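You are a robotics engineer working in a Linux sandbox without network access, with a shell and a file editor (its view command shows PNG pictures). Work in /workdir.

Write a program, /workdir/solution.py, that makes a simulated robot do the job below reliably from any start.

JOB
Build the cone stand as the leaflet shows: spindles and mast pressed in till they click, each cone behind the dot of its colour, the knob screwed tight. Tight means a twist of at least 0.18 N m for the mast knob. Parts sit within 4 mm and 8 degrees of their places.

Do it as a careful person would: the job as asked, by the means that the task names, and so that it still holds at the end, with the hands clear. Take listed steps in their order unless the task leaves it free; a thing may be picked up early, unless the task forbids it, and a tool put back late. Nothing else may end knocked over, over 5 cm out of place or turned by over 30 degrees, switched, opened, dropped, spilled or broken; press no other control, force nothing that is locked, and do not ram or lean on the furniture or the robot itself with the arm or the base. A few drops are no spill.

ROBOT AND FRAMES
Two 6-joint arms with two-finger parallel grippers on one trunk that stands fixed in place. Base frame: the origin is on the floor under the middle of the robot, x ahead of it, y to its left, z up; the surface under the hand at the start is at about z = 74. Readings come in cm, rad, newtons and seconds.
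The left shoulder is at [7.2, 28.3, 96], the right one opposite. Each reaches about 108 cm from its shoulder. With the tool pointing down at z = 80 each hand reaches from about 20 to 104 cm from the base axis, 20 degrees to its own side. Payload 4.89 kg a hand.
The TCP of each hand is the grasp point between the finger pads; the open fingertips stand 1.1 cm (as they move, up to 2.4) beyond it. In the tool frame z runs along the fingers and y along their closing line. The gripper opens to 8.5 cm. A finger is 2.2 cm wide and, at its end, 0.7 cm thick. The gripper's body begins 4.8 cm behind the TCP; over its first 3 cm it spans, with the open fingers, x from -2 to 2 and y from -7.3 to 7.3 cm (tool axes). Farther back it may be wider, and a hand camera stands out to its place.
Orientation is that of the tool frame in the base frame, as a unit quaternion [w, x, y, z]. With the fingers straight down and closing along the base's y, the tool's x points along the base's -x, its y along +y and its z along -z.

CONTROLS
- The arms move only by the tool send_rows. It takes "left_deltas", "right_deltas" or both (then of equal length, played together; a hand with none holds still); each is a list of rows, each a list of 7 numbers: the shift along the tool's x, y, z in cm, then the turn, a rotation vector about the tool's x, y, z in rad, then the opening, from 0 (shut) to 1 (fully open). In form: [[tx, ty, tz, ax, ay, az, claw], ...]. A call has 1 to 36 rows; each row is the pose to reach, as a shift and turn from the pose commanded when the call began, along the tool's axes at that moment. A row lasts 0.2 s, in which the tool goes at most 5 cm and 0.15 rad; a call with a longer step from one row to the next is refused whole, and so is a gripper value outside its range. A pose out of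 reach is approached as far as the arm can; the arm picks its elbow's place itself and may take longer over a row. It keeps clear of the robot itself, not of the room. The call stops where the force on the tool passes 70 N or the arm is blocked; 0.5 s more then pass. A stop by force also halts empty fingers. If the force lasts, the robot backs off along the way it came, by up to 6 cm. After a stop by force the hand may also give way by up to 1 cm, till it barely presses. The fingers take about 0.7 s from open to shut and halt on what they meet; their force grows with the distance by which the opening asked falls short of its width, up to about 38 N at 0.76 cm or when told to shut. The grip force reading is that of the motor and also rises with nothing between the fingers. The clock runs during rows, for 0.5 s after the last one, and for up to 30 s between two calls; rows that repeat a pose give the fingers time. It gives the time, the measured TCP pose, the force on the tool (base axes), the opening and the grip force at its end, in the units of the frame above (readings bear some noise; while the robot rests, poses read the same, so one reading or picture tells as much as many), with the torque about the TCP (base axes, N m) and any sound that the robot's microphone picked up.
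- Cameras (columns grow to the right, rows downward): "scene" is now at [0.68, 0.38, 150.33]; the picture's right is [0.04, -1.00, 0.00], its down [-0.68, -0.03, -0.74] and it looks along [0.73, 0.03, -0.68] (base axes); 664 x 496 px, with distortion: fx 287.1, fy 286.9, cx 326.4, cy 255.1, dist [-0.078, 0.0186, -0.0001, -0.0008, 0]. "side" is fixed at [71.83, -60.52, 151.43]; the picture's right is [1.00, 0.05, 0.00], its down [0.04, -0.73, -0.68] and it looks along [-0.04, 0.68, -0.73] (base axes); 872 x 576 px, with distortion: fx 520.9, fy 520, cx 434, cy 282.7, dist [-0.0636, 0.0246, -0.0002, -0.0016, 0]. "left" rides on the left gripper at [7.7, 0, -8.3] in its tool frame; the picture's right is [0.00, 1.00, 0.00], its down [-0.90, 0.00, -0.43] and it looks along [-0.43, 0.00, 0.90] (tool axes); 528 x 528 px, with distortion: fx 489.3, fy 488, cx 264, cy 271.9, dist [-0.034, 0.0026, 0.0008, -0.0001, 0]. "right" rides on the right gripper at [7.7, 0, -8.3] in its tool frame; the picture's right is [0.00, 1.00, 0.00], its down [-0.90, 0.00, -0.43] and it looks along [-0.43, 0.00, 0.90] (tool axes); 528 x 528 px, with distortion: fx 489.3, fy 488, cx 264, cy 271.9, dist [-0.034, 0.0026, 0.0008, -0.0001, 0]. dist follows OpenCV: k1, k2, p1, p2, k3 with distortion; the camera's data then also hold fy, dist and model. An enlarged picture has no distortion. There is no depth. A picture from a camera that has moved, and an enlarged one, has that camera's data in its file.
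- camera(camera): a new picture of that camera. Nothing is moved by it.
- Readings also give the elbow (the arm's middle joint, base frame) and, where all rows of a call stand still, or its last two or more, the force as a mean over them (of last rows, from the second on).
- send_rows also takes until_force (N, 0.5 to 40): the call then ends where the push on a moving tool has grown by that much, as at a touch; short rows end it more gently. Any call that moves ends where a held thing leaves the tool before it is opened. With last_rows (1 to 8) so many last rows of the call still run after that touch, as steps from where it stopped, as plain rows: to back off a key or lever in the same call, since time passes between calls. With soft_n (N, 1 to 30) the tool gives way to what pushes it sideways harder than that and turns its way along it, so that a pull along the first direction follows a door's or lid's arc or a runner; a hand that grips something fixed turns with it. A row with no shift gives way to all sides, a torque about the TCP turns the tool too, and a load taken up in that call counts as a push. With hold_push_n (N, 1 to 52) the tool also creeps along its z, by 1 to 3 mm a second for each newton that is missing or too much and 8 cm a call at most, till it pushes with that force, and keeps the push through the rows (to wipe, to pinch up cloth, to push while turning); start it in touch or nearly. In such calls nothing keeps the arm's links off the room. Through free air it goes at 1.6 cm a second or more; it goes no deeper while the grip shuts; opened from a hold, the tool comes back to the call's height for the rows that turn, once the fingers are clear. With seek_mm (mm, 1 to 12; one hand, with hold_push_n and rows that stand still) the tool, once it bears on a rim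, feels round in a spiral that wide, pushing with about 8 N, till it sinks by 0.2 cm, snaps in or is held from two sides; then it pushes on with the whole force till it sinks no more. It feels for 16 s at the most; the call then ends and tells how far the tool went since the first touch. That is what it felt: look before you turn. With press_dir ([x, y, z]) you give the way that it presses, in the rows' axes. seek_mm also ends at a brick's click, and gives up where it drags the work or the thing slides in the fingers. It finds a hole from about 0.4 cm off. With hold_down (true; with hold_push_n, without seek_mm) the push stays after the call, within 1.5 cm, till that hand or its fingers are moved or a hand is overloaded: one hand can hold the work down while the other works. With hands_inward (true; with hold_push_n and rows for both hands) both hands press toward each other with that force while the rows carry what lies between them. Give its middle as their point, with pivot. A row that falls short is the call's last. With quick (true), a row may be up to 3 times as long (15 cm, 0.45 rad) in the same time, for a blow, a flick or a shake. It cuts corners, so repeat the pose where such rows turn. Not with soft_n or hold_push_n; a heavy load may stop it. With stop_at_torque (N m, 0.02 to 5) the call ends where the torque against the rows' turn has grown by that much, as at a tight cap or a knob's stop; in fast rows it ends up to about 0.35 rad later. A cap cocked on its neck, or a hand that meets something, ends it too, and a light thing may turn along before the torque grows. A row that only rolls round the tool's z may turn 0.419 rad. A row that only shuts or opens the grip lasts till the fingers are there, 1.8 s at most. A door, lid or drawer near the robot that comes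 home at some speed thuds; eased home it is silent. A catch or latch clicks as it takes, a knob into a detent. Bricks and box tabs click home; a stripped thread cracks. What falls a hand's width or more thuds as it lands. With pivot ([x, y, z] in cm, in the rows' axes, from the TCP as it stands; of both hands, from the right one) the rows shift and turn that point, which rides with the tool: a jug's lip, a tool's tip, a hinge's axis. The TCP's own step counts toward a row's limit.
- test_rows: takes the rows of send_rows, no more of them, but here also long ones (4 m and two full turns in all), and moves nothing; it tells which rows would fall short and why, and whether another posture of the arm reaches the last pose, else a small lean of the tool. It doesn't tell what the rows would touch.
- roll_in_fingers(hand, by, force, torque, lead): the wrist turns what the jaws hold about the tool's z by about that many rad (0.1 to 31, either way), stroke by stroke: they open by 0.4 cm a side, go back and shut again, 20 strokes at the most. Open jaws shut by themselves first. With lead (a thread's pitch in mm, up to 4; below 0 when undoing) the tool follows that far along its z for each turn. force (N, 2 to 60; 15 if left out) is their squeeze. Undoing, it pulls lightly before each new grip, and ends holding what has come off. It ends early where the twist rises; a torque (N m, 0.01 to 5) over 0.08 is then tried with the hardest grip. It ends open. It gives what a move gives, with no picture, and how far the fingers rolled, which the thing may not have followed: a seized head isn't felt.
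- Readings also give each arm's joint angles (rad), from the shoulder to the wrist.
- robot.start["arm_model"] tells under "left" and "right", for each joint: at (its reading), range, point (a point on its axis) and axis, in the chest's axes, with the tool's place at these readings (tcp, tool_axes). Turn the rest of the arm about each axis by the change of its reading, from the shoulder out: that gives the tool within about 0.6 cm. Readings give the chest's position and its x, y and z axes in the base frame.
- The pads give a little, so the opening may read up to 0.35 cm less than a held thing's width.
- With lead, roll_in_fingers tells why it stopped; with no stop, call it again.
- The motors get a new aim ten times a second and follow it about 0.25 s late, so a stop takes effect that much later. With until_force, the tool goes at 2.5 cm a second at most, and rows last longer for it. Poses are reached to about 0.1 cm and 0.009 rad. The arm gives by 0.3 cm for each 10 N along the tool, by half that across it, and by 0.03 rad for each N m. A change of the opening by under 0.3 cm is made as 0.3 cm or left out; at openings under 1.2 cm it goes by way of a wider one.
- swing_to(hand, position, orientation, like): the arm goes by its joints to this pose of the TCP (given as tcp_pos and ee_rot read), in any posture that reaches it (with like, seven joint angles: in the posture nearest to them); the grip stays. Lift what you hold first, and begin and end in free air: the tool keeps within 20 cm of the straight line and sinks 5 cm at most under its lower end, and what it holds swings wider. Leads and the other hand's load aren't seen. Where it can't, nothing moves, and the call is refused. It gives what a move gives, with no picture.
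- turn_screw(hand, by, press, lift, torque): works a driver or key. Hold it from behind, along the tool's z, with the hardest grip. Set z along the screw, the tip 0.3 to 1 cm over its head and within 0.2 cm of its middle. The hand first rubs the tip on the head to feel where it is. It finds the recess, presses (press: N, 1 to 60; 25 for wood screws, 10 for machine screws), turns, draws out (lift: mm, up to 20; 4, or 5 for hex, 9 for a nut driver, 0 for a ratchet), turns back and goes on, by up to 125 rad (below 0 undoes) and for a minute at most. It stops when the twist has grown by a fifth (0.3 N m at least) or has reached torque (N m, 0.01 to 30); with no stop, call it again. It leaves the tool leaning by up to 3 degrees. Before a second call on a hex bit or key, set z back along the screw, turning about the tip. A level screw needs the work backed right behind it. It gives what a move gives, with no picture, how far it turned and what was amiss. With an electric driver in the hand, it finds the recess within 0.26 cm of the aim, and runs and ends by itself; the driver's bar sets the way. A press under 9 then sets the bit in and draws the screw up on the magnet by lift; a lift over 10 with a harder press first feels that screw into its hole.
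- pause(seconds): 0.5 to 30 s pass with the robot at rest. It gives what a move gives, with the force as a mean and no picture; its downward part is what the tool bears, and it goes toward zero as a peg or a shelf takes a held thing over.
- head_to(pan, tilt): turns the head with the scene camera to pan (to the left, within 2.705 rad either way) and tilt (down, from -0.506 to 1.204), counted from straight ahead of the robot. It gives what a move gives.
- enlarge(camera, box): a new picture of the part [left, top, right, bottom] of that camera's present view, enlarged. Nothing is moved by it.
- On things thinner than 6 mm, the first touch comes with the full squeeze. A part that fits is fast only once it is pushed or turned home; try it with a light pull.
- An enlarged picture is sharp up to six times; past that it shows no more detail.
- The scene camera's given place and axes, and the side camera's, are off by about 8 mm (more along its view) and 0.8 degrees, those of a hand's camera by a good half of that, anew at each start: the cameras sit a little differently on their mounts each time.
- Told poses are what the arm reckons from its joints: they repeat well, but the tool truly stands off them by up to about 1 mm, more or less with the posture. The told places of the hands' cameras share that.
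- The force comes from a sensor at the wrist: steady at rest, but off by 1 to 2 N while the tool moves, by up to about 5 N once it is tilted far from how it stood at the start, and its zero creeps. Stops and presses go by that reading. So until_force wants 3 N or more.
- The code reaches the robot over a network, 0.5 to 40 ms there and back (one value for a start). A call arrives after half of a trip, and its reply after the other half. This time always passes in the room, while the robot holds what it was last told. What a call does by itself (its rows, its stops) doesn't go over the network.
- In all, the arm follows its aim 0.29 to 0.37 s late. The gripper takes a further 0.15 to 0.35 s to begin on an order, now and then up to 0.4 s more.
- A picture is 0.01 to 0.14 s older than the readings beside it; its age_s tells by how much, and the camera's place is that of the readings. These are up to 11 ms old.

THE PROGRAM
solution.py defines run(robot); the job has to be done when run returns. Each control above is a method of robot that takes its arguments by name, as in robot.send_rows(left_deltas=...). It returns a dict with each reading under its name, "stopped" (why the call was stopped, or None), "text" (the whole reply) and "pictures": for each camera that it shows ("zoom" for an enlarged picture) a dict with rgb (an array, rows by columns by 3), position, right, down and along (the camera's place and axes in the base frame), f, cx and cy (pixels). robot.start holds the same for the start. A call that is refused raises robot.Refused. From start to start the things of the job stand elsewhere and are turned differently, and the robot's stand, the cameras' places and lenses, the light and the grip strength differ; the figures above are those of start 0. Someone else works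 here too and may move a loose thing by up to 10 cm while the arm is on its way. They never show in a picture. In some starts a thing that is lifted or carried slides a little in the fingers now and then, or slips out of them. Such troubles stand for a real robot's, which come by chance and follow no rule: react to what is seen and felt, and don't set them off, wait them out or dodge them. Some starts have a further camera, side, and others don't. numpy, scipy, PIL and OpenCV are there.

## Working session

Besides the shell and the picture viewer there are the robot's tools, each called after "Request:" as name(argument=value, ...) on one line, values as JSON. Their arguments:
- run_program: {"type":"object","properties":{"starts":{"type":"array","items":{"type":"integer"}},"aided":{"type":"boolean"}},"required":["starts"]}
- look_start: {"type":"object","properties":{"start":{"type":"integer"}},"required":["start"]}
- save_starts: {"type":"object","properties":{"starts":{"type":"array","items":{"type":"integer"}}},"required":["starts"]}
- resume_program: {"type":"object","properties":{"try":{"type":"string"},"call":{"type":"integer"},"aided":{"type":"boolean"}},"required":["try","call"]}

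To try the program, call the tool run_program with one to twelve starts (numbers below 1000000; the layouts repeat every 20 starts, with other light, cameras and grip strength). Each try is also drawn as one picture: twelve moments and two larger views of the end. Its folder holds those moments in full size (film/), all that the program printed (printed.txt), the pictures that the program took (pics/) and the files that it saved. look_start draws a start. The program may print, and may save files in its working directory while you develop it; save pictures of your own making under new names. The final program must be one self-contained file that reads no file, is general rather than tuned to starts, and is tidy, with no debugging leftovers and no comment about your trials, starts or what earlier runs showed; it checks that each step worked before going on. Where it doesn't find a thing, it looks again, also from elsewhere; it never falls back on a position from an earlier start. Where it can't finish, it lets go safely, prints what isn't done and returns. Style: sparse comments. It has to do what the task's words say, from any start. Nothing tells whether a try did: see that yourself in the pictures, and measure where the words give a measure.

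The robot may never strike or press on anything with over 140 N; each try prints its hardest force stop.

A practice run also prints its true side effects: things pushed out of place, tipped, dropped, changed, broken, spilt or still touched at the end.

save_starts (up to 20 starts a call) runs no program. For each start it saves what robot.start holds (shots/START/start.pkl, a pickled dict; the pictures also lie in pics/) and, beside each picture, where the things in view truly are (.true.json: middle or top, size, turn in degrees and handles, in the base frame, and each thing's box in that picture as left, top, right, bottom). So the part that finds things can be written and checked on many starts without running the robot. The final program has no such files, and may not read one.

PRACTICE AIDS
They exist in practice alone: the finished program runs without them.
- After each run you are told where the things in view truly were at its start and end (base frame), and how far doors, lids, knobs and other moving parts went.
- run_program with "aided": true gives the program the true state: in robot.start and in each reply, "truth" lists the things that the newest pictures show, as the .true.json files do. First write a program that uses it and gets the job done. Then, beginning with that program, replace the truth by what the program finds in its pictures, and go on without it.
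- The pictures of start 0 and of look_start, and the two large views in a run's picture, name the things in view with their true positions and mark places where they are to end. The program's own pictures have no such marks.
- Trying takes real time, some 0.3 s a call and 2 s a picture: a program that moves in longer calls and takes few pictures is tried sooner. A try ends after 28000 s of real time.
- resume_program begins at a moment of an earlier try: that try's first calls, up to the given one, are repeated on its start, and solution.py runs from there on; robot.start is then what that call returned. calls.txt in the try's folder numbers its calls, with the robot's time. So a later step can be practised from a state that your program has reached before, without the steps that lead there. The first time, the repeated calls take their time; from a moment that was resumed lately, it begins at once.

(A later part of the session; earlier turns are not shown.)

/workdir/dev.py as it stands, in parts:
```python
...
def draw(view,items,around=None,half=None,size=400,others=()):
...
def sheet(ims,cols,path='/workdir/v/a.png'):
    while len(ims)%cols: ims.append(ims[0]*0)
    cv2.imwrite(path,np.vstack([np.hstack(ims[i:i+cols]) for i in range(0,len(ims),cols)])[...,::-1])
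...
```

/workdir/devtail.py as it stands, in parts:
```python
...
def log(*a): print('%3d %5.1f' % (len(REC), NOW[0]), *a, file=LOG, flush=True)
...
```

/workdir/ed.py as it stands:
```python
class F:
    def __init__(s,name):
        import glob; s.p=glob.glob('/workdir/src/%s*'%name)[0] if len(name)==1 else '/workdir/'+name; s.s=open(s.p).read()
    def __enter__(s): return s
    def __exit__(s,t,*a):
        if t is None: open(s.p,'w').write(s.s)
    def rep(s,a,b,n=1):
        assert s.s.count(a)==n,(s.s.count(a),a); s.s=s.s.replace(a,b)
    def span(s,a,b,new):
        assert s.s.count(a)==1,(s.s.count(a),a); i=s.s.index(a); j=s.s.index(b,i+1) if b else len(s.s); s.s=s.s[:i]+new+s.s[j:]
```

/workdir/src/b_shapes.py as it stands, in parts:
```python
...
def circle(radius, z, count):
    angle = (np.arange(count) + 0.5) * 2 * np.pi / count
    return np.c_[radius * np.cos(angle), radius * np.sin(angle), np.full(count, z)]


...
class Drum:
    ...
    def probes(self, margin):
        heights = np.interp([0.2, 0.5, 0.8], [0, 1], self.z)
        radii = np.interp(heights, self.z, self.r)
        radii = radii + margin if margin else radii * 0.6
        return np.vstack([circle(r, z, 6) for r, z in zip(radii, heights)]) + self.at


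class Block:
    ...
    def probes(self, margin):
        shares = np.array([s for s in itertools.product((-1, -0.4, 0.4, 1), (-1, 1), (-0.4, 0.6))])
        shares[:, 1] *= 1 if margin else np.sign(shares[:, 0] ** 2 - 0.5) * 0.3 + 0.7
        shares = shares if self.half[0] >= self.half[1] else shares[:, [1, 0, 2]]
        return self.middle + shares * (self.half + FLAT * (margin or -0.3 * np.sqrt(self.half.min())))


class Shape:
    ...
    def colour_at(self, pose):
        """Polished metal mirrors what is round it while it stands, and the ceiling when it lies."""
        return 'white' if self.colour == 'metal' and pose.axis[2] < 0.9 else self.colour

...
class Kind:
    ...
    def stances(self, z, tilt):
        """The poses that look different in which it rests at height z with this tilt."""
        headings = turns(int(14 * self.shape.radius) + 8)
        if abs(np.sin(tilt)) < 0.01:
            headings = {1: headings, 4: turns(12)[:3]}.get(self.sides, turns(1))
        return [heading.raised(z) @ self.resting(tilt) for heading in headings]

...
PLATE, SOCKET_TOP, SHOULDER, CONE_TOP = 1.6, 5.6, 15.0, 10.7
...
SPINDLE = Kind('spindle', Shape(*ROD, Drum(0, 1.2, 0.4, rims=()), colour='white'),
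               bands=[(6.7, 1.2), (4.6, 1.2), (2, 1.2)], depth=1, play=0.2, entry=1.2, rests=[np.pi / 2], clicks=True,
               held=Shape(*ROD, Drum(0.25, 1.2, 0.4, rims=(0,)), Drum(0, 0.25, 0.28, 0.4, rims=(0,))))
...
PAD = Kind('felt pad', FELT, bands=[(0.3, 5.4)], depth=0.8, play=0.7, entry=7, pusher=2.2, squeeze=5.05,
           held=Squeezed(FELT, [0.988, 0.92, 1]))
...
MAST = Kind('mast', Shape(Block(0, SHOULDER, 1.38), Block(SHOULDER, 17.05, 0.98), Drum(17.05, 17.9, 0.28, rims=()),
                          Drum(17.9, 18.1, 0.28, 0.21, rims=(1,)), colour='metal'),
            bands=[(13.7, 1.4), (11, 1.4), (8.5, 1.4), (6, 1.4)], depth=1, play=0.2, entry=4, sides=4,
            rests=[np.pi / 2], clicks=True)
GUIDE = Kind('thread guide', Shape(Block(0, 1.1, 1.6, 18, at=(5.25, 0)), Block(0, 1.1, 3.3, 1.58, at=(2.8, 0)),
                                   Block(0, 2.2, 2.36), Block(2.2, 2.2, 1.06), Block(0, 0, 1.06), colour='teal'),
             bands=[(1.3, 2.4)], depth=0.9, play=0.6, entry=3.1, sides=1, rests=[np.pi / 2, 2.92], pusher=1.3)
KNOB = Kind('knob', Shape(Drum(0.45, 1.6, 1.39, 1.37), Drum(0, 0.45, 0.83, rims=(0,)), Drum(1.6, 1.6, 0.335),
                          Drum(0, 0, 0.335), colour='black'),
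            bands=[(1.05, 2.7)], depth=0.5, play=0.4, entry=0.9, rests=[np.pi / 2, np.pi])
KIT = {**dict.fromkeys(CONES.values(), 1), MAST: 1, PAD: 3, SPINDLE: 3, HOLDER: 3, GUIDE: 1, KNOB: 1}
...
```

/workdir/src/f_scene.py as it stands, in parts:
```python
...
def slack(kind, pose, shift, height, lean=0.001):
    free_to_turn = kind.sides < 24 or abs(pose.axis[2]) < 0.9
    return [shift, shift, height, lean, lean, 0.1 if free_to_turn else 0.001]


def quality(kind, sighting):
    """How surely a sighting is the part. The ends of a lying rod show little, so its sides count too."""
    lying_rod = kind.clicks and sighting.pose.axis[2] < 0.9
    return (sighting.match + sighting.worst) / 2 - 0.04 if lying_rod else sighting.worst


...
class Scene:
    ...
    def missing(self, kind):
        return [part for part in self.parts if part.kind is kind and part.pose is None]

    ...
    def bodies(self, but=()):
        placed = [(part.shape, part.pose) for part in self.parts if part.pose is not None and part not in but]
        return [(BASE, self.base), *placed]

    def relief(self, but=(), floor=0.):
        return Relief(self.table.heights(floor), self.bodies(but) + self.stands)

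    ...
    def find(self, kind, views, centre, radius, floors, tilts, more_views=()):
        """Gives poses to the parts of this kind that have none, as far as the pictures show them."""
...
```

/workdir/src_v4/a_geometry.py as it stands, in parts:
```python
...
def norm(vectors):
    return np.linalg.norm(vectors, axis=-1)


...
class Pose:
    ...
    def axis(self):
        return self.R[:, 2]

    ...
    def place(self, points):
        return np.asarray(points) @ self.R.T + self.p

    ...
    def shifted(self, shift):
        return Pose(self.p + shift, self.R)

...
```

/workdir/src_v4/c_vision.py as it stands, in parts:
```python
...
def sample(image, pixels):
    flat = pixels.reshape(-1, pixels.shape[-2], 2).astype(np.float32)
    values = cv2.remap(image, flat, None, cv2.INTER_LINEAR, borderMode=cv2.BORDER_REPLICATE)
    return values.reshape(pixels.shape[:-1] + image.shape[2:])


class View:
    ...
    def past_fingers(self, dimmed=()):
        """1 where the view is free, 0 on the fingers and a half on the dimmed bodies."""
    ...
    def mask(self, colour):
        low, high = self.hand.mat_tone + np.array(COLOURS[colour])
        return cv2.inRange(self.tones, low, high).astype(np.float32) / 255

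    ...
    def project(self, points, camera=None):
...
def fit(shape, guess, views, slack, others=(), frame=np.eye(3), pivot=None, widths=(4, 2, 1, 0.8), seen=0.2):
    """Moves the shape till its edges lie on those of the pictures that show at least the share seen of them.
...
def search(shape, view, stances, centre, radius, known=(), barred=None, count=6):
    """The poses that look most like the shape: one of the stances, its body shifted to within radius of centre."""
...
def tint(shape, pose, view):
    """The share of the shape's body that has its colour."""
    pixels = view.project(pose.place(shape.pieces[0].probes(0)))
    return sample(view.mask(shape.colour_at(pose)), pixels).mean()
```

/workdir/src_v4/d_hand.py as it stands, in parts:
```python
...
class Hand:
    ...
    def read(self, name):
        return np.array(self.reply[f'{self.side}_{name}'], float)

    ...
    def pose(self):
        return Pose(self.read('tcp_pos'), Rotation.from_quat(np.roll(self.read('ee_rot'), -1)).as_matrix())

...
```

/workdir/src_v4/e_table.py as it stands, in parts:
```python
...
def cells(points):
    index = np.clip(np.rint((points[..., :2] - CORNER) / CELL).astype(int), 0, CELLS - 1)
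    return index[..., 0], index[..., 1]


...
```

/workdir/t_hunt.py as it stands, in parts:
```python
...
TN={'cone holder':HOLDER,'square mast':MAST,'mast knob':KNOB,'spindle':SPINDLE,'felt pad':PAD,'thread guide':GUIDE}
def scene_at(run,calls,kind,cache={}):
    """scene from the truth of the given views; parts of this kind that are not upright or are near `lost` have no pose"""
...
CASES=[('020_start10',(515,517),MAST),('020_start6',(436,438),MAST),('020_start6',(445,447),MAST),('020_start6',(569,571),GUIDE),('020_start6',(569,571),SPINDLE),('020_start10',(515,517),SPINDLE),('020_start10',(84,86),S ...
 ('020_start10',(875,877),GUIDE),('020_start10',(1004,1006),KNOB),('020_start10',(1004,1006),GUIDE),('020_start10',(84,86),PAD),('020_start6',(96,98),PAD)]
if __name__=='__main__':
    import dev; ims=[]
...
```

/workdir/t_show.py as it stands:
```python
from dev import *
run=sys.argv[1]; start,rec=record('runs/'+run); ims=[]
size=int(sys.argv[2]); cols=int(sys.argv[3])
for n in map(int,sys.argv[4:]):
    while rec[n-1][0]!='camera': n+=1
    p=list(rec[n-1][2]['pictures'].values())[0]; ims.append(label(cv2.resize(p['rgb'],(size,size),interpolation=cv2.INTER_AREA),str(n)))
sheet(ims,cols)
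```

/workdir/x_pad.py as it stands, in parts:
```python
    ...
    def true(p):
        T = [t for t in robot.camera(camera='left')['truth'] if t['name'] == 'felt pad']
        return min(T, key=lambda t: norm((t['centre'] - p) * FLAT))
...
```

View /workdir/v/a.png

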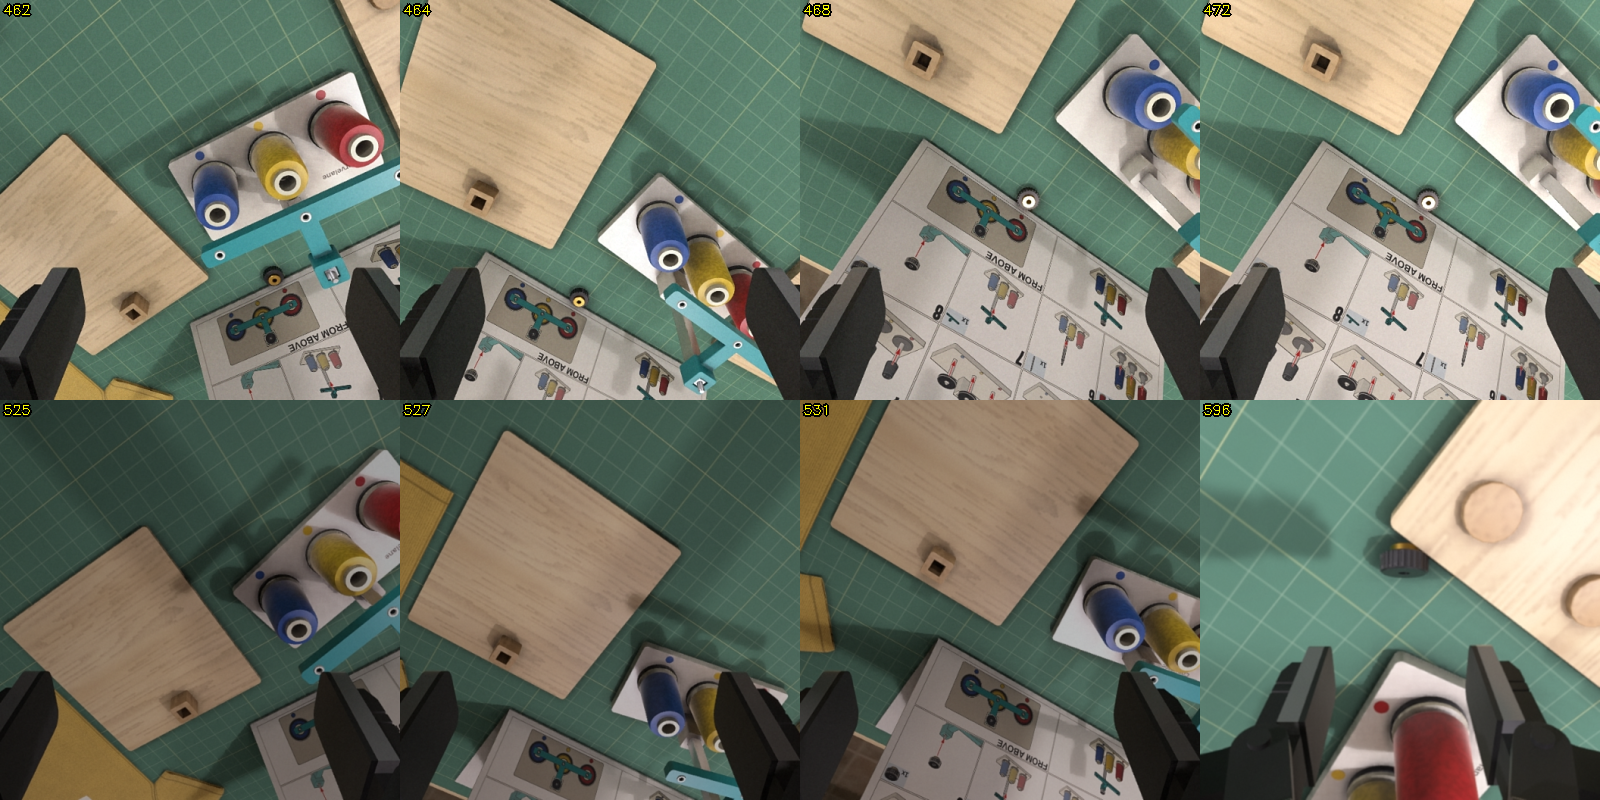

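```bash
cd /workdir && ./lg 027_start73 'spindle|DROP' 210 | awk '$1>84 && $1<200' | head -50; cat t_ex.py
```

```text
 86 151.6 DROP spindle [65.14 26.09 85.48] ax[ 0.01 0 1. ] yaw-25
 88 152.8 !! check_hold Trouble the spindle is no longer held
 94 161.0 find ('spindle', ['[79.63 39.3 74.61] ax[ 0. 0 1.] yaw0 ERR[-0.17 0 0.11] tilt0 yaw-89.0', 'None'])
 94 161.0 find ('spindle', ['[79.63 39.3 74.61] ax[ 0. 0 1.] yaw0 ERR[-0.17 0 0.11] tilt0 yaw-89.0', '[64.61 10.4 75.6 ] ax[-0.3 -0.25 0.92] yaw-140 ERR[-5.41 -5.33 0.88] tilt0 yaw-122.0'])
 94 161.0 ways_to_take ('spindle', 28, np.float64(1.5))
 94 161.0 plan spindle left z6.7 tilt0.30 w1.2/2.9 [62.51 8.62 83.18] ax[ 0.08 0.06 -1. ] yaw-140
 96 170.9 !! examine Trouble the spindle is not where it was
103 181.4 find ('spindle', ['[79.63 39.3 74.61] ax[ 0. 0 1.] yaw0 ERR[-0.17 0 0.11] tilt0 yaw-89.0', 'None'])
103 181.4 find ('spindle', ['[79.63 39.3 74.61] ax[ 0. 0 1.] yaw0 ERR[-0.17 0 0.11] tilt0 yaw-89.0', '[63.53 6.63 77.96] ax[-0.36 -0.16 0.92] yaw-156 ERR[-6.72 -8.72 3.24] tilt0 yaw-122.0'])
103 181.4 ways_to_take ('spindle', 28, np.float64(1.4))
103 181.4 plan spindle left z6.7 tilt0.30 w1.2/2.9 [61.03 5.5 85.54] ax[ 0.09 0.04 -1. ] yaw-156
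105 213.5 !! examine Trouble the spindle is not where it was
111 222.2 find ('spindle', ['[79.63 39.3 74.61] ax[ 0. 0 1.] yaw0 ERR[-0.17 0 0.11] tilt0 yaw-89.0', 'None'])
111 222.2 find ('spindle', ['[79.63 39.3 74.61] ax[ 0. 0 1.] yaw0 ERR[-0.17 0 0.11] tilt0 yaw-89.0', '[63.09 -3.61 77.58] ax[-0.32 0.22 0.92] yaw145 ERR[ -7.02 -17.4 2.86] tilt0 yaw-122.0'])
111 222.2 ways_to_take ('spindle', 28, np.float64(1.4))
111 222.2 plan spindle left z6.7 tilt0.15 w1.2/2.9 [60.66 -1.92 85.12] ax[ 0.2 -0.14 -0.97] yaw145
113 255.5 !! examine Trouble the spindle is not where it was
119 263.3 find ('spindle', ['[79.63 39.3 74.61] ax[ 0. 0 1.] yaw0 ERR[-0.17 0 0.11] tilt0 yaw-89.0', 'None'])
119 263.3 find ('spindle', ['[79.63 39.3 74.61] ax[ 0. 0 1.] yaw0 ERR[-0.17 0 0.11] tilt0 yaw-89.0', '[64.07 12.46 76.9 ] ax[-0.34 0.19 0.92] yaw150 ERR[-6.11 -1.46 2.17] tilt0 yaw-122.0'])
119 263.3 ways_to_take ('spindle', 28, np.float64(1.3))
119 263.3 plan spindle left z6.7 tilt0.15 w1.2/2.9 [61.49 13.92 84.44] ax[ 0.22 -0.12 -0.97] yaw150
121 296.6 !! examine Trouble the spindle is not where it was
127 304.3 find ('spindle', ['[79.63 39.3 74.61] ax[ 0. 0 1.] yaw0 ERR[-0.17 0 0.11] tilt0 yaw-89.0', 'None'])
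127 304.3 find ('spindle', ['[79.63 39.3 74.61] ax[ 0. 0 1.] yaw0 ERR[-0.17 0 0.11] tilt0 yaw-89.0', '[63.24 -2.01 77.6 ] ax[-0.32 0.22 0.92] yaw145 ERR[ -6.87 -15.8 2.88] tilt0 yaw-122.0'])
127 304.3 ways_to_take ('spindle', 28, np.float64(1.6))
127 304.3 plan spindle left z6.7 tilt0.15 w1.2/2.9 [60.81 -0.32 85.14] ax[ 0.2 -0.14 -0.97] yaw145
129 330.9 !! examine Trouble the spindle is not where it was
135 338.7 find ('spindle', ['[79.63 39.3 74.61] ax[ 0. 0 1.] yaw0 ERR[-0.17 0 0.11] tilt0 yaw-89.0', 'None'])
135 338.7 find ('spindle', ['[79.63 39.3 74.61] ax[ 0. 0 1.] yaw0 ERR[-0.17 0 0.11] tilt0 yaw-89.0', 'None'])
139 374.5 find ('spindle', ['[79.63 39.3 74.61] ax[ 0. 0 1.] yaw0 ERR[-0.17 0 0.11] tilt0 yaw-89.0', 'None'])
143 382.7 find ('spindle', ['[79.63 39.3 74.61] ax[ 0. 0 1.] yaw0 ERR[-0.17 0 0.11] tilt0 yaw-89.0', '[64.47 8.56 76.67] ax[0.09 0.03 1. ] yaw-0 ERR[-3.96 -6. 2.25] tilt0 yaw-122.0'])
143 382.7 ways_to_take ('spindle', 28, np.float64(1.3))
143 382.7 plan spindle left z6.7 tilt0.00 w1.2/2.9 [65.23 8.83 84.74] ax[-0.09 -0.03 -1. ] yaw-165
145 388.9 !! examine Trouble the spindle is not where it was
151 397.5 find ('spindle', ['[79.63 39.3 74.61] ax[ 0. 0 1.] yaw0 ERR[-0.17 0 0.11] tilt0 yaw-89.0', 'None'])
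151 397.5 find ('spindle', ['[79.63 39.3 74.61] ax[ 0. 0 1.] yaw0 ERR[-0.17 0 0.11] tilt0 yaw-89.0', '[64.76 11.78 75.25] ax[-0.32 -0.22 0.92] yaw-145 ERR[-5.34 -3.83 0.53] tilt0 yaw-122.0'])
151 397.5 ways_to_take ('spindle', 28, np.float64(1.4))
151 397.5 plan spindle left z6.7 tilt0.30 w1.2/2.9 [62.51 10.2 82.83] ax[ 0.08 0.06 -1. ] yaw-145
153 430.0 examine spindle [64.99 13.51 75.13] ax[-0.34 -0.19 0.92] yaw36 m[0.2 0.44] w[0.08 0.31] tint0.83 ERR[-5.21 -1.97 0.4 ] tilt0 yaw-122.0
156 433.9 !! examine Trouble the spindle is not where it was
163 444.3 find ('spindle', ['[79.63 39.3 74.61] ax[ 0. 0 1.] yaw0 ERR[-0.17 0 0.11] tilt0 yaw-89.0', 'None'])
163 444.3 find ('spindle', ['[79.63 39.3 74.61] ax[ 0. 0 1.] yaw0 ERR[-0.17 0 0.11] tilt0 yaw-89.0', '[63.76 9.13 77.89] ax[-0.3 0.25 0.92] yaw140 ERR[-6.25 -4.54 3.17] tilt0 yaw-122.0'])
163 444.3 ways_to_take ('spindle', 28, np.float64(1.4))
163 444.3 plan spindle left z6.7 tilt0.15 w1.2/2.9 [61.51 11.04 85.43] ax[ 0.19 -0.16 -0.97] yaw140
165 477.8 !! examine Trouble the spindle is not where it was
171 485.6 find ('spindle', ['[79.63 39.3 74.61] ax[ 0. 0 1.] yaw0 ERR[-0.17 0 0.11] tilt0 yaw-89.0', 'None'])
171 485.6 find ('spindle', ['[79.63 39.3 74.61] ax[ 0. 0 1.] yaw0 ERR[-0.17 0 0.11] tilt0 yaw-89.0', '[63.92 -2.73 75.32] ax[-0.3 0.25 0.92] yaw140 ERR[ -6.09 -16.41 0.59] tilt0 yaw-122.0'])
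171 485.6 ways_to_take ('spindle', 28, np.float64(1.4))
171 485.6 plan spindle left z6.7 tilt0.15 w1.2/2.9 [61.66 -0.82 82.86] ax[ 0.19 -0.16 -0.97] yaw140
173 519.1 !! examine Trouble the spindle is not where it was
from dev import *
b,V,T=runviews('runs/020_start10'); sc=b.scene; ims=[]
for n,p in ((41,[64.01,35.31,74.5]),(42,[64.01,35.31,74.5]),(167,[72.5,35.3,74.5]),(51,[64.01,35.31,74.5]),(177,[72.5,35.3,74.5])):
    if n not in V: continue
    v=V[n]; s=measure(SPINDLE,[Pose(p)],[v],[],.3,.3,widths=(6,3,1.5,.8)); print(n,s.match,s.worst,tint(SPINDLE.shape,s.pose,v),s.pose.p,v.grain,v.hand.mat_tone)
    px=v.project(s.pose.place(SPINDLE.shape.pieces[0].probes(0))); print((sample(v.tones,px)-v.hand.mat_tone).T.round(2), sample(v.rgb,px).T.round())
    ims.append(label(draw(v,[],np.array(p)+4*UP,7,400),str(n)))
sheet(ims,4)
```

```bash
cd /workdir && python3 t_show.py 027_start73 400 4 92 96 105 113 && cp v/a.png v/b.png && python3 t_show.py 027_start63 400 4 621 626 647 652 && python3 -c "
import cv2,numpy as np
cv2.imwrite('v/a.png',np.vstack([cv2.imread('v/b.png'),cv2.imread('v/a.png')]))"
```

```text
(no output)
```

View /workdir/v/a.png

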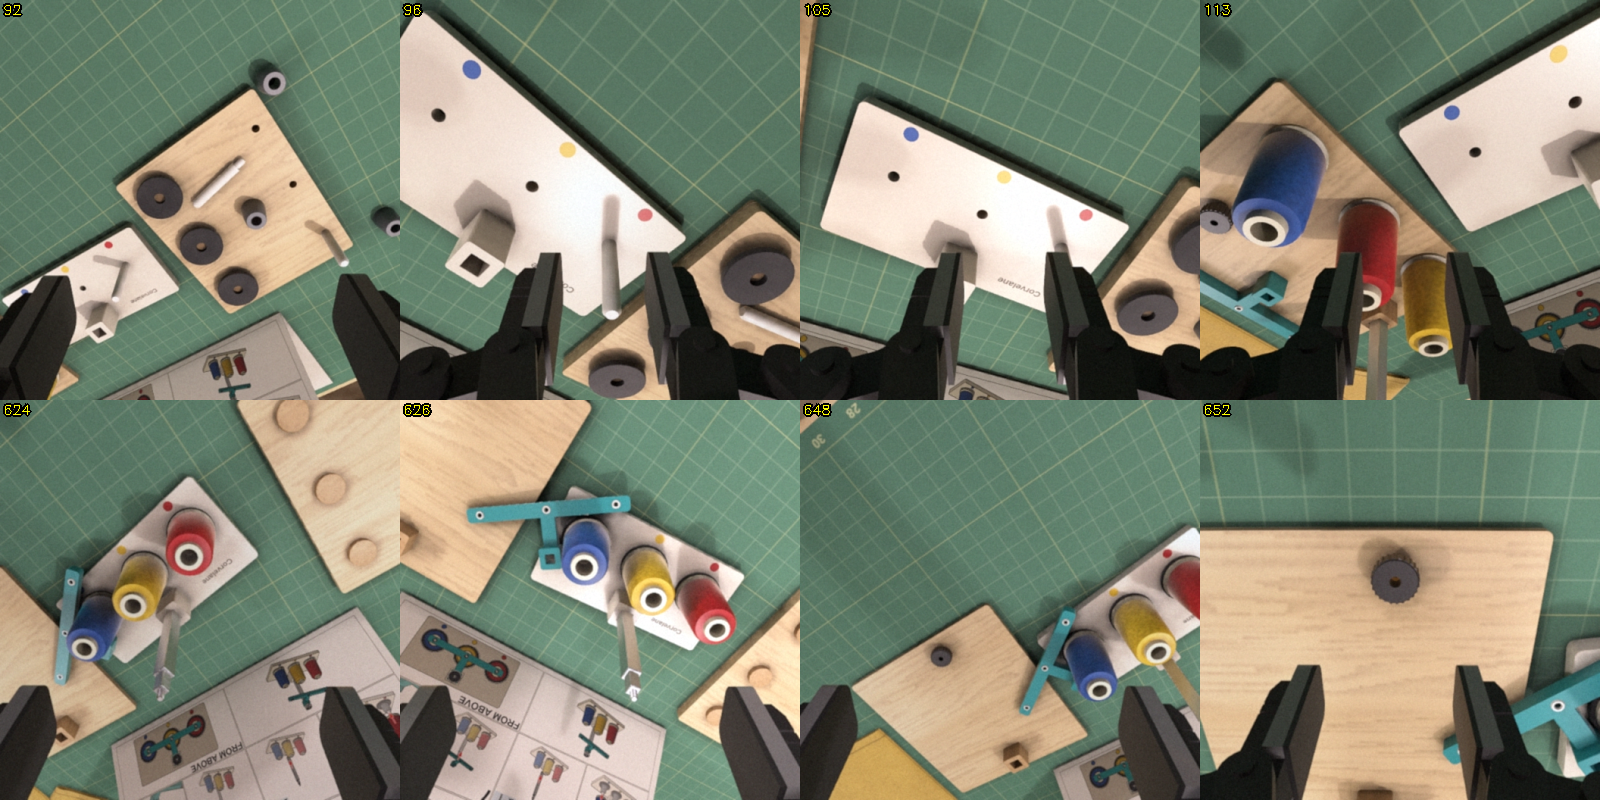

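```bash
cd /workdir && python3 - <<'E'
from ed import F
with F('t_hunt.py') as f:
    f.rep("('020_start6',(96,98),PAD)]","('020_start6',(96,98),PAD),\n ('027_start73',(92,94),SPINDLE),('027_start73',(101,103),SPINDLE),('027_start63',(624,626),GUIDE),('027_start62',(591,593),KNOB),('027_start68',(75,77),SPINDLE),('027_start69',(474,476),KNOB)]")
E
python3 t_hunt.py 13 14 15 16 17 18; ./lg 027_start63 'guide|DROP|make_room|move_aside' 210 | awk '$1>615 && $1<810' | head -30
```

```text
13 027_start73 spindle tilt [90] [None] 4s
       |  F s-0.04 r0.38/0.13 f0.35/0.10 n2 d25.4 ax-0.00  F s-0.04 r0.37/0.14 f0.35/0.11 n2 d25.4 ax-0.00
14 027_start73 spindle tilt [90] [None] 3s
       |  F s0.18 r0.39/0.11 f0.40/0.15 n1 d2.0 ax0.00
15 027_start63 thread guide tilt [9] [0.15] 8s
       T s0.35 r0.38/0.29 f0.51/0.38 n2 d0.2 ax0.99  |  F s0.01 r0.31/0.18 f0.00/0.00 n0 d5.2 ax1.00
16 027_start62 knob tilt [57] [None] 1s
       T s0.25 r0.35/0.30 f0.35/0.30 n1 d1.1 ax1.00  |
17 027_start68 spindle tilt [91] [None] 4s
       |  F s0.18 r0.27/0.15 f0.31/0.20 n2 d10.7 ax0.99  F s0.12 r0.29/0.18 f0.15/0.09 n2 d15.3 ax1.00
18 027_start69 knob tilt [180] [0.13] 1s
       T s0.47 r0.62/0.53 f0.52/0.44 n2 d0.2 ax-1.00  |  F s0.16 r0.24/0.22 f0.17/0.13 n2 d2.3 ax0.00  F s0.16 r0.23/0.22 f0.16/0.13 n2 d24.8 ax-0.00
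618 1186.5 DROP thread guide [76.48 -4.47 95.77] ax[ 0. 0 1.] yaw-172
620 1187.8 !! check_hold Trouble the thread guide is no longer held
626 1196.9 find ('thread guide', ['[ 75.8 -14.62 76.41] ax[-0.07 -0.15 0.99] yaw-141 ERR[0.05 0. 0.14] tilt9 yaw-50.0'])
626 1196.9 ways_to_take ('thread guide', 0, [])
626 1196.9 move_aside False
626 1196.9 make_room ok
630 1210.3 find ('thread guide', ['[ 75.78 -14.6 76.1 ] ax[-0.03 -0.12 0.99] yaw-141 ERR[ 0.08 0.05 -0.04] tilt9 yaw-50.0'])
630 1210.3 ways_to_take ('thread guide', 0, [])
630 1210.3 move_aside False
641 1238.0 DROP knob [ 59.23 -20.37 85.45] ax[ 0. -0.01 1. ] yaw13
650 1249.6 ways_to_take ('thread guide', 0, [])
650 1249.6 move_aside False
664 1275.5 move_aside True
664 1275.5 make_room ok
664 1275.5 ways_to_take ('thread guide', 0, [])
664 1275.5 move_aside False
664 1275.5 make_room ok
669 1283.8 find ('thread guide', ['None'])
669 1283.8 find ('thread guide', ['None'])
673 1319.7 find ('thread guide', ['None'])
677 1341.7 find ('thread guide', ['None'])
681 1355.7 find ('thread guide', ['None'])
685 1374.5 find ('thread guide', ['None'])
689 1386.4 find ('thread guide', ['None'])
693 1392.7 find ('thread guide', ['None'])
698 1401.3 find ('thread guide', ['None'])
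702 1407.7 find ('thread guide', ['None'])
706 1415.0 find ('thread guide', ['None'])
710 1421.4 find ('thread guide', ['None'])
715 1432.2 find ('thread guide', ['[ 75.79 -14.63 76.29] ax[-0.07 -0.15 0.99] yaw-141 ERR[ 0.05 0 0.03] tilt9 yaw-50.0'])
```

View /workdir/v/a.png

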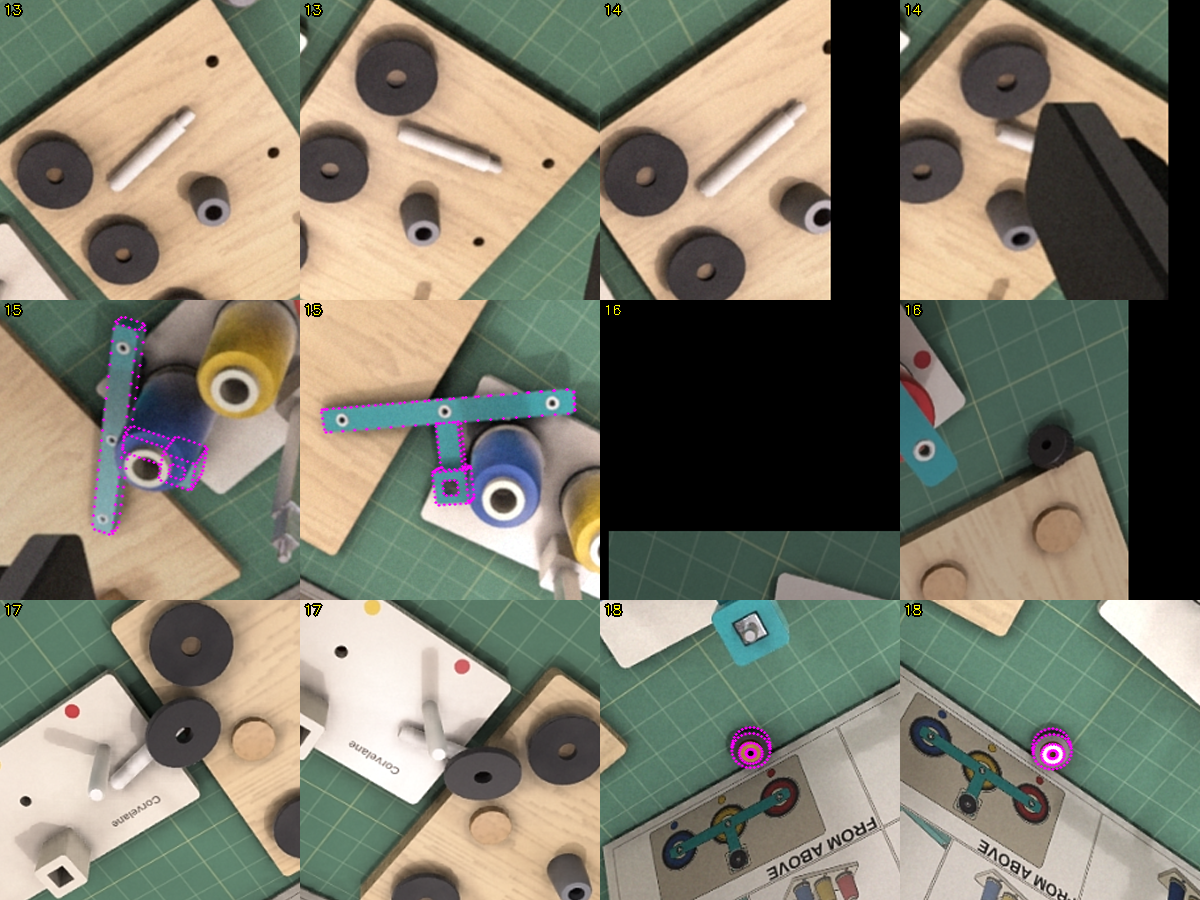

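```bash
cd /workdir && cat > t_z.py <<'E'
from t_hunt import *
import dev
ims=[]
for k in map(int,sys.argv[1:]):
    run,calls,kind=CASES[k]; sc,views,true=scene_at(run,calls,kind); t=true[0]; c=np.array(t['centre']); print(t)
    for v in views:
        # best true pose by brute force
        best=max((fit(kind.shape,s.shifted((c-s.place(kind.shape.middle))),[v],slack(kind,s,.2,.2),sc.bodies()) for s in kind.stances(74.6,np.radians(t['tilt']))),key=lambda s:s.match)
        pr=v.project(best.pose.place(kind.shape.pieces[0].probes(0)))
        print(k,'true fit',round(best.match,2),round(best.worst,2),'tint',tint(kind.shape,best.pose,v),'tones',np.median(sample(v.tones,pr)-v.hand.mat_tone,0))
        hits=search(kind.shape,v,kind.stances(74.6,np.pi/2),c+[3,2,0],22,sc.bodies(),sc.table.leaflet,count=30)
        print('   hits',[round(float(norm(h.place(kind.shape.middle)-c)),1) for h in hits])
        ims.append(draw(v,[(kind.shape,best.pose)],c,9,400)); raw=v.raw; v.raw=np.uint8(np.dstack([v.mask(kind.shape.colour_at(best.pose))*255]*3)); ims.append(draw(v,[],c,9,400)); v.raw=raw
sheet(ims,4)
E
python3 t_z.py 13 14
```

```text
{'name': 'spindle', 'centre': [65.7, 31.8, 76.3], 'size': [1.2, 1.2, 8.2], 'yaw': -169.0, 'tilt': 90, 'foot_top_z': [75.6, 77.0]}
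13 true fit 0.51 0.17 tint 1.0 tones [0.301 0.148 0.513]
   hits [25.2, 25.2, 20.3, 25.0, 20.3, 20.2, 15.7, 1.2, 17.0, 16.2, 16.2, 1.3, 1.3, 17.0, 18.0, 14.7, 18.1, 5.4, 2.1, 5.4, 17.0, 17.9, 15.5, 5.4, 2.1, 1.8, 27.7, 14.5, 23.8, 14.7]
13 true fit 0.39 0.15 tint 1.0 tones [0.31  0.145 0.5  ]
   hits [14.1, 27.1, 20.2, 26.9, 27.0, 2.1, 21.8, 1.1, 14.1, 14.1, 2.2, 1.4, 1.1, 19.1, 20.3, 15.5, 25.4, 2.1, 21.7, 20.3, 25.0, 25.3, 20.8, 16.0, 25.7, 24.9, 20.4, 25.8, 20.1, 21.7]
{'name': 'spindle', 'centre': [65.7, 31.8, 76.3], 'size': [1.2, 1.2, 8.2], 'yaw': -169.0, 'tilt': 90, 'foot_top_z': [75.6, 77.0]}
14 true fit 0.41 0.17 tint 1.0 tones [0.311 0.139 0.487]
   hits [20.1, 20.1, 19.0, 1.5, 1.2, 1.3, 14.1, 1.9, 14.1, 15.5, 18.0, 14.1, 2.0, 16.0, 17.8, 17.9, 27.4, 27.2, 16.0, 1.8, 19.8, 29.4, 2.2, 2.4, 13.8, 27.3, 29.1, 28.7, 29.8, 6.7]
14 true fit 0.36 0.18 tint 0.33333334 tones [ 0.315  0.109 -0.889]
   hits [13.9, 13.9, 19.6, 13.7, 26.8, 22.1, 20.3, 25.4, 25.4, 4.7, 5.0, 20.1, 4.0, 25.2, 26.8, 13.7, 13.5, 24.3, 28.2, 2.2, 28.2, 24.7, 15.8, 15.4, 4.7, 26.2, 23.8, 15.9, 26.0, 20.1]
```

View /workdir/v/a.png

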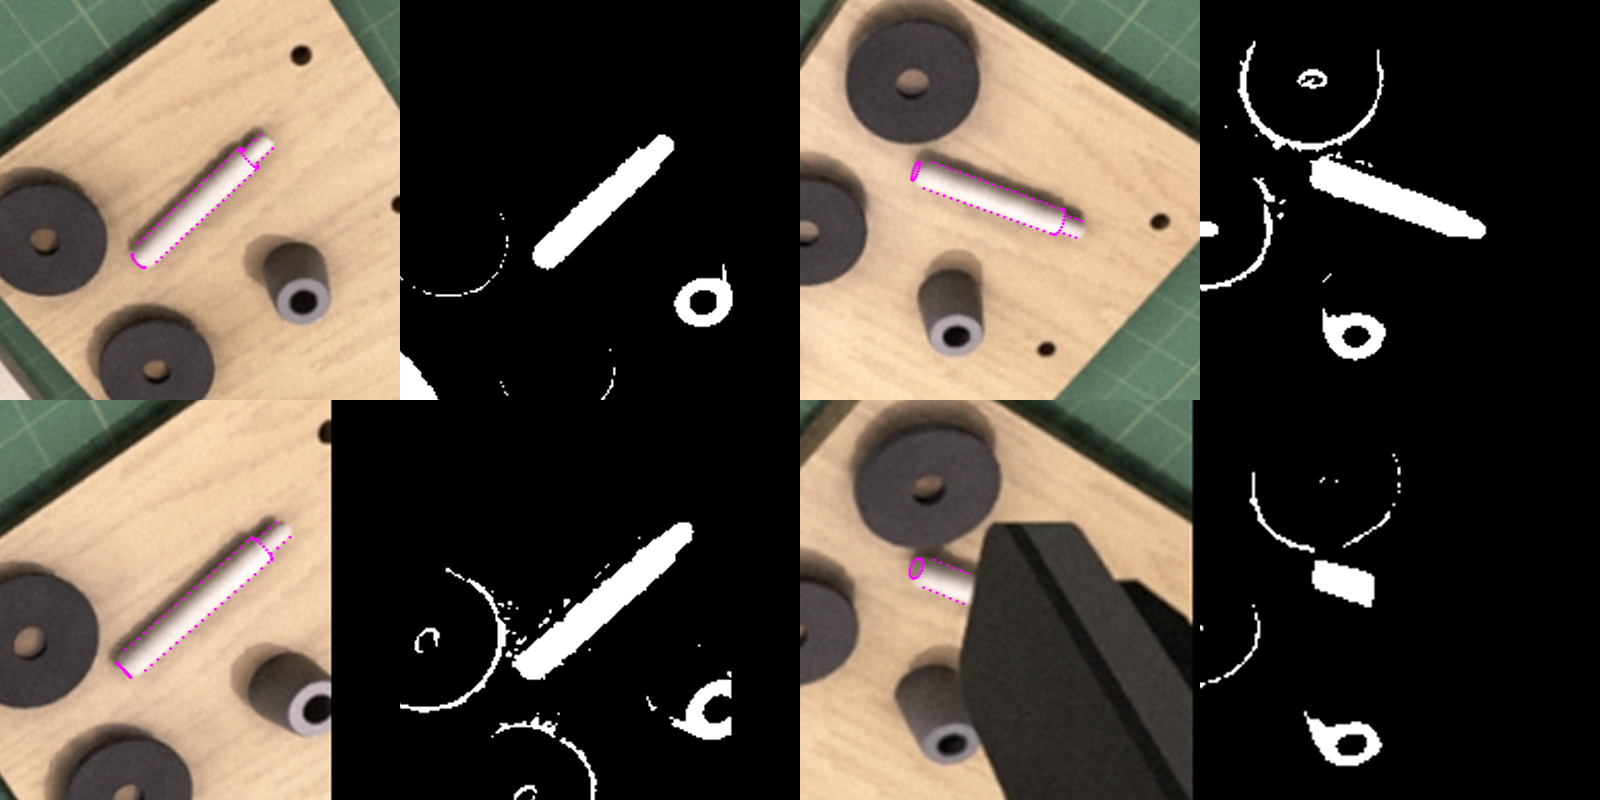

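```bash
cd /workdir && nproc && free -m && du -sh runs && for d in runs/02*; do echo "$d $(grep -c 'no longer held' $d/log.txt 2>/dev/null) $(ls $d/rec.pkl $d/cal.pkl 2>/dev/null | wc -l)"; done | awk '$2>0' ; cat t_stock.py
```

```text
2
               total        used        free      shared  buff/cache   available
Mem:            3984         350        3581          13         285        3633
Swap:              0           0           0
2.9G	runs
runs/020_start10 7 2
runs/020_start6 10 2
runs/023_start15 2 2
runs/025_start51 1 2
runs/026_start44 1 2
runs/026_start49 1 2
runs/026_start56 2 2
runs/027_start62 7 2
runs/027_start63 7 2
runs/027_start68 7 2
runs/027_start69 7 2
runs/027_start73 9 2
runs/027_start78 7 1
from dev import *
for run in sys.argv[1:]:
    if not os.path.exists(run+'/rec.pkl'): continue
    b,V,T=runviews(run); t=time.time(); s=record(run)[0].get('truth') or []
    if len(s)==16: T=truths(s)
    b.scene.take_stock(b.views,b.close); sc=b.scene
    print(run[5:],' | '.join('%s %s'%(kind.name[:6],' '.join('-' if p.pose is None else '%.1f'%min([norm((p.middle-tt['centre'])[:2]) for _,sh,po,tt in T if sh is kind.shape],default=99) for p in sc.parts if p.kind is kind)) for kind in KIT),'%.0fs'%(time.time()-t),flush=True)
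```

```bash
cd /workdir && cp -r src src_v5 && python3 - <<'E'
from ed import F
with F('c') as f:
    f.rep('''def tint(shape, pose, view):''','''def overlap(shape, pose, view):
    """How well the shape's silhouette covers one patch of its colour: their intersection over their union."""
    free = view.past_fingers([(shape, pose)])
    mask = cv2.morphologyEx(np.uint8(view.mask(shape.colour_at(pose)) * (free > 0)), cv2.MORPH_OPEN, np.ones((3, 3)))
    patches, body = cv2.connectedComponents(mask)[1], free == 0.5
    patch = patches == 1 + np.bincount(patches[body], minlength=2)[1:].argmax()
    return (patch & body).sum() / max((patch | body).sum(), 1)


def tint(shape, pose, view):''')
E
cat > t_bench.py <<'E'
from dev import *
import dev,re,t_hunt
from t_hunt import scene_at,TN
KN={k.name:k for k in KIT}
def cases(run):
    L=open('runs/'+run+'/log.txt').read().split('\n'); cams=[]; out=[]; n=99
    for l in L:
        w=l.split()
        if len(w)<3 or not w[0].isdigit(): continue
        if w[2]=='cam': cams.append(int(w[0]))
        if 'no longer held' in l: n=0
        if w[2]=='find' and n<3:
            c=(run,tuple(cams[-2:]),re.search(r"\('([^']*)'",l)[1])
            if c not in out: out.append(c); n+=1
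    return out
RUNS='020_start10 020_start6 023_start15 025_start51 026_start44 026_start49 026_start56 027_start62 027_start63 027_start68 027_start69 027_start73 027_start78'.split()
def stable(sc,kind,pose,relief):
    skin=pose.place(kind.shape.skin); gaps=skin[:,2]-relief.layers[cells(skin)][:,2]
    touch=skin[gaps<max(gaps.min(),0)+.7]-pose.place(kind.shape.middle)
    return (touch@circle(1,0,12).T).max(0).min()
if __name__=='__main__':
    part=int(sys.argv[1]); res=[]; _search=dev.search
    dev.search=lambda *a,count=6,**k:_search(*a,count=15 if count==6 else count,**k)
    for run in RUNS[part::2]:
        t_hunt.scene_at.__defaults__[0].clear()
        for _,calls,name in cases(run):
            kind=KN[name]; t=time.time()
            try: sc,views,true=scene_at(run,calls,kind)
            except Exception as e: print(run,calls,'skip',repr(e)); continue
            c=np.mean([v.tool.p for v in views],0)+[8,0,0]; relief=sc.relief(); cands=[]; stage=[0]
            def DBG(kind,view,rough,fine,ok):
                m=fine.pose.place(kind.shape.middle); d=min([norm(m-u['centre']) for u in true],default=99)
                tl=min([abs(np.degrees(np.arccos(np.clip(fine.pose.axis[2],-1,1)))-u['tilt']) for u in true if norm(m-u['centre'])<3],default=0)
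                old=fit(kind.shape,fine.pose,sc.first_views,slack(kind,fine.pose,.1,.1),widths=(1.5,.8),seen=.5).match
                cands.append(dict(stage=stage[0],d=d,dt=tl,ok=ok,edges=quality(kind,rough),q=quality(kind,fine),m=fine.match,n=len(fine.matches),old=old,iou=[overlap(kind.shape,fine.pose,v) for v in views],iou0=overlap(kind.shape,rough.pose,view),st=stable(sc,kind,fine.pose,relief),ax=fine.pose.axis[2],tilt0=rough.pose.axis[2],pose=(fine.pose.p,fine.pose.R)))
            dev.DBG=DBG; parts=sc.missing(kind)
            sc.find(kind,views,c,22,[.6],[0,*kind.rests]); stage[0]=1
            if not any(x['d']<1 and x['q']>.45 for x in cands):
                for p in parts: p.pose=None
                sc.find(kind,views,c,16,[.6,CONE_TOP,PLATE+SHOULDER] if kind in(MAST,GUIDE,KNOB) else [.6,4],[0,*kind.rests,.4,.8,1.2,1.5])
            res.append((run,calls,name,[(u['centre'],u['tilt']) for u in true],cands)); print(run,calls,name,len(true),len(cands),'%.0fs'%(time.time()-t),flush=True)
            pickle.dump(res,open('cal/bench%d.pkl'%part,'wb'))
E
export OMP_NUM_THREADS=1 OPENBLAS_NUM_THREADS=1; (python3 t_bench.py 0 > cal/b0.txt 2>&1 &); (python3 t_bench.py 1 > cal/b1.txt 2>&1 &); sleep 200; cat cal/b0.txt cal/b1.txt
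```

```text
020_start10 (84, 86) spindle 1 48 17s
020_start10 (84, 86) felt pad 1 2 0s
020_start10 (94, 96) spindle 1 227 66s
020_start10 (229, 231) felt pad 2 2 0s
020_start10 (312, 314) felt pad 1 68 18s
020_start10 (350, 352) cone holder 0 0 0s
020_start10 (440, 442) yellow cone 1 1 0s
020_start10 (459, 461) yellow cone 1 1 0s
020_start6 (96, 98) spindle 1 163 57s
020_start6 (96, 98) felt pad 1 29 13s
020_start6 (156, 158) felt pad 1 18 4s
020_start6 (172, 174) felt pad 2 3 1s
020_start6 (191, 193) felt pad 2 81 22s
020_start6 (195, 197) felt pad 2 65 25s
020_start6 (199, 201) felt pad 2 41 10s
020_start6 (228, 230) felt pad 3 87 26s
020_start6 (281, 283) cone holder 0 0 0s
020_start6 (384, 386) blue cone 1 3 2s
```

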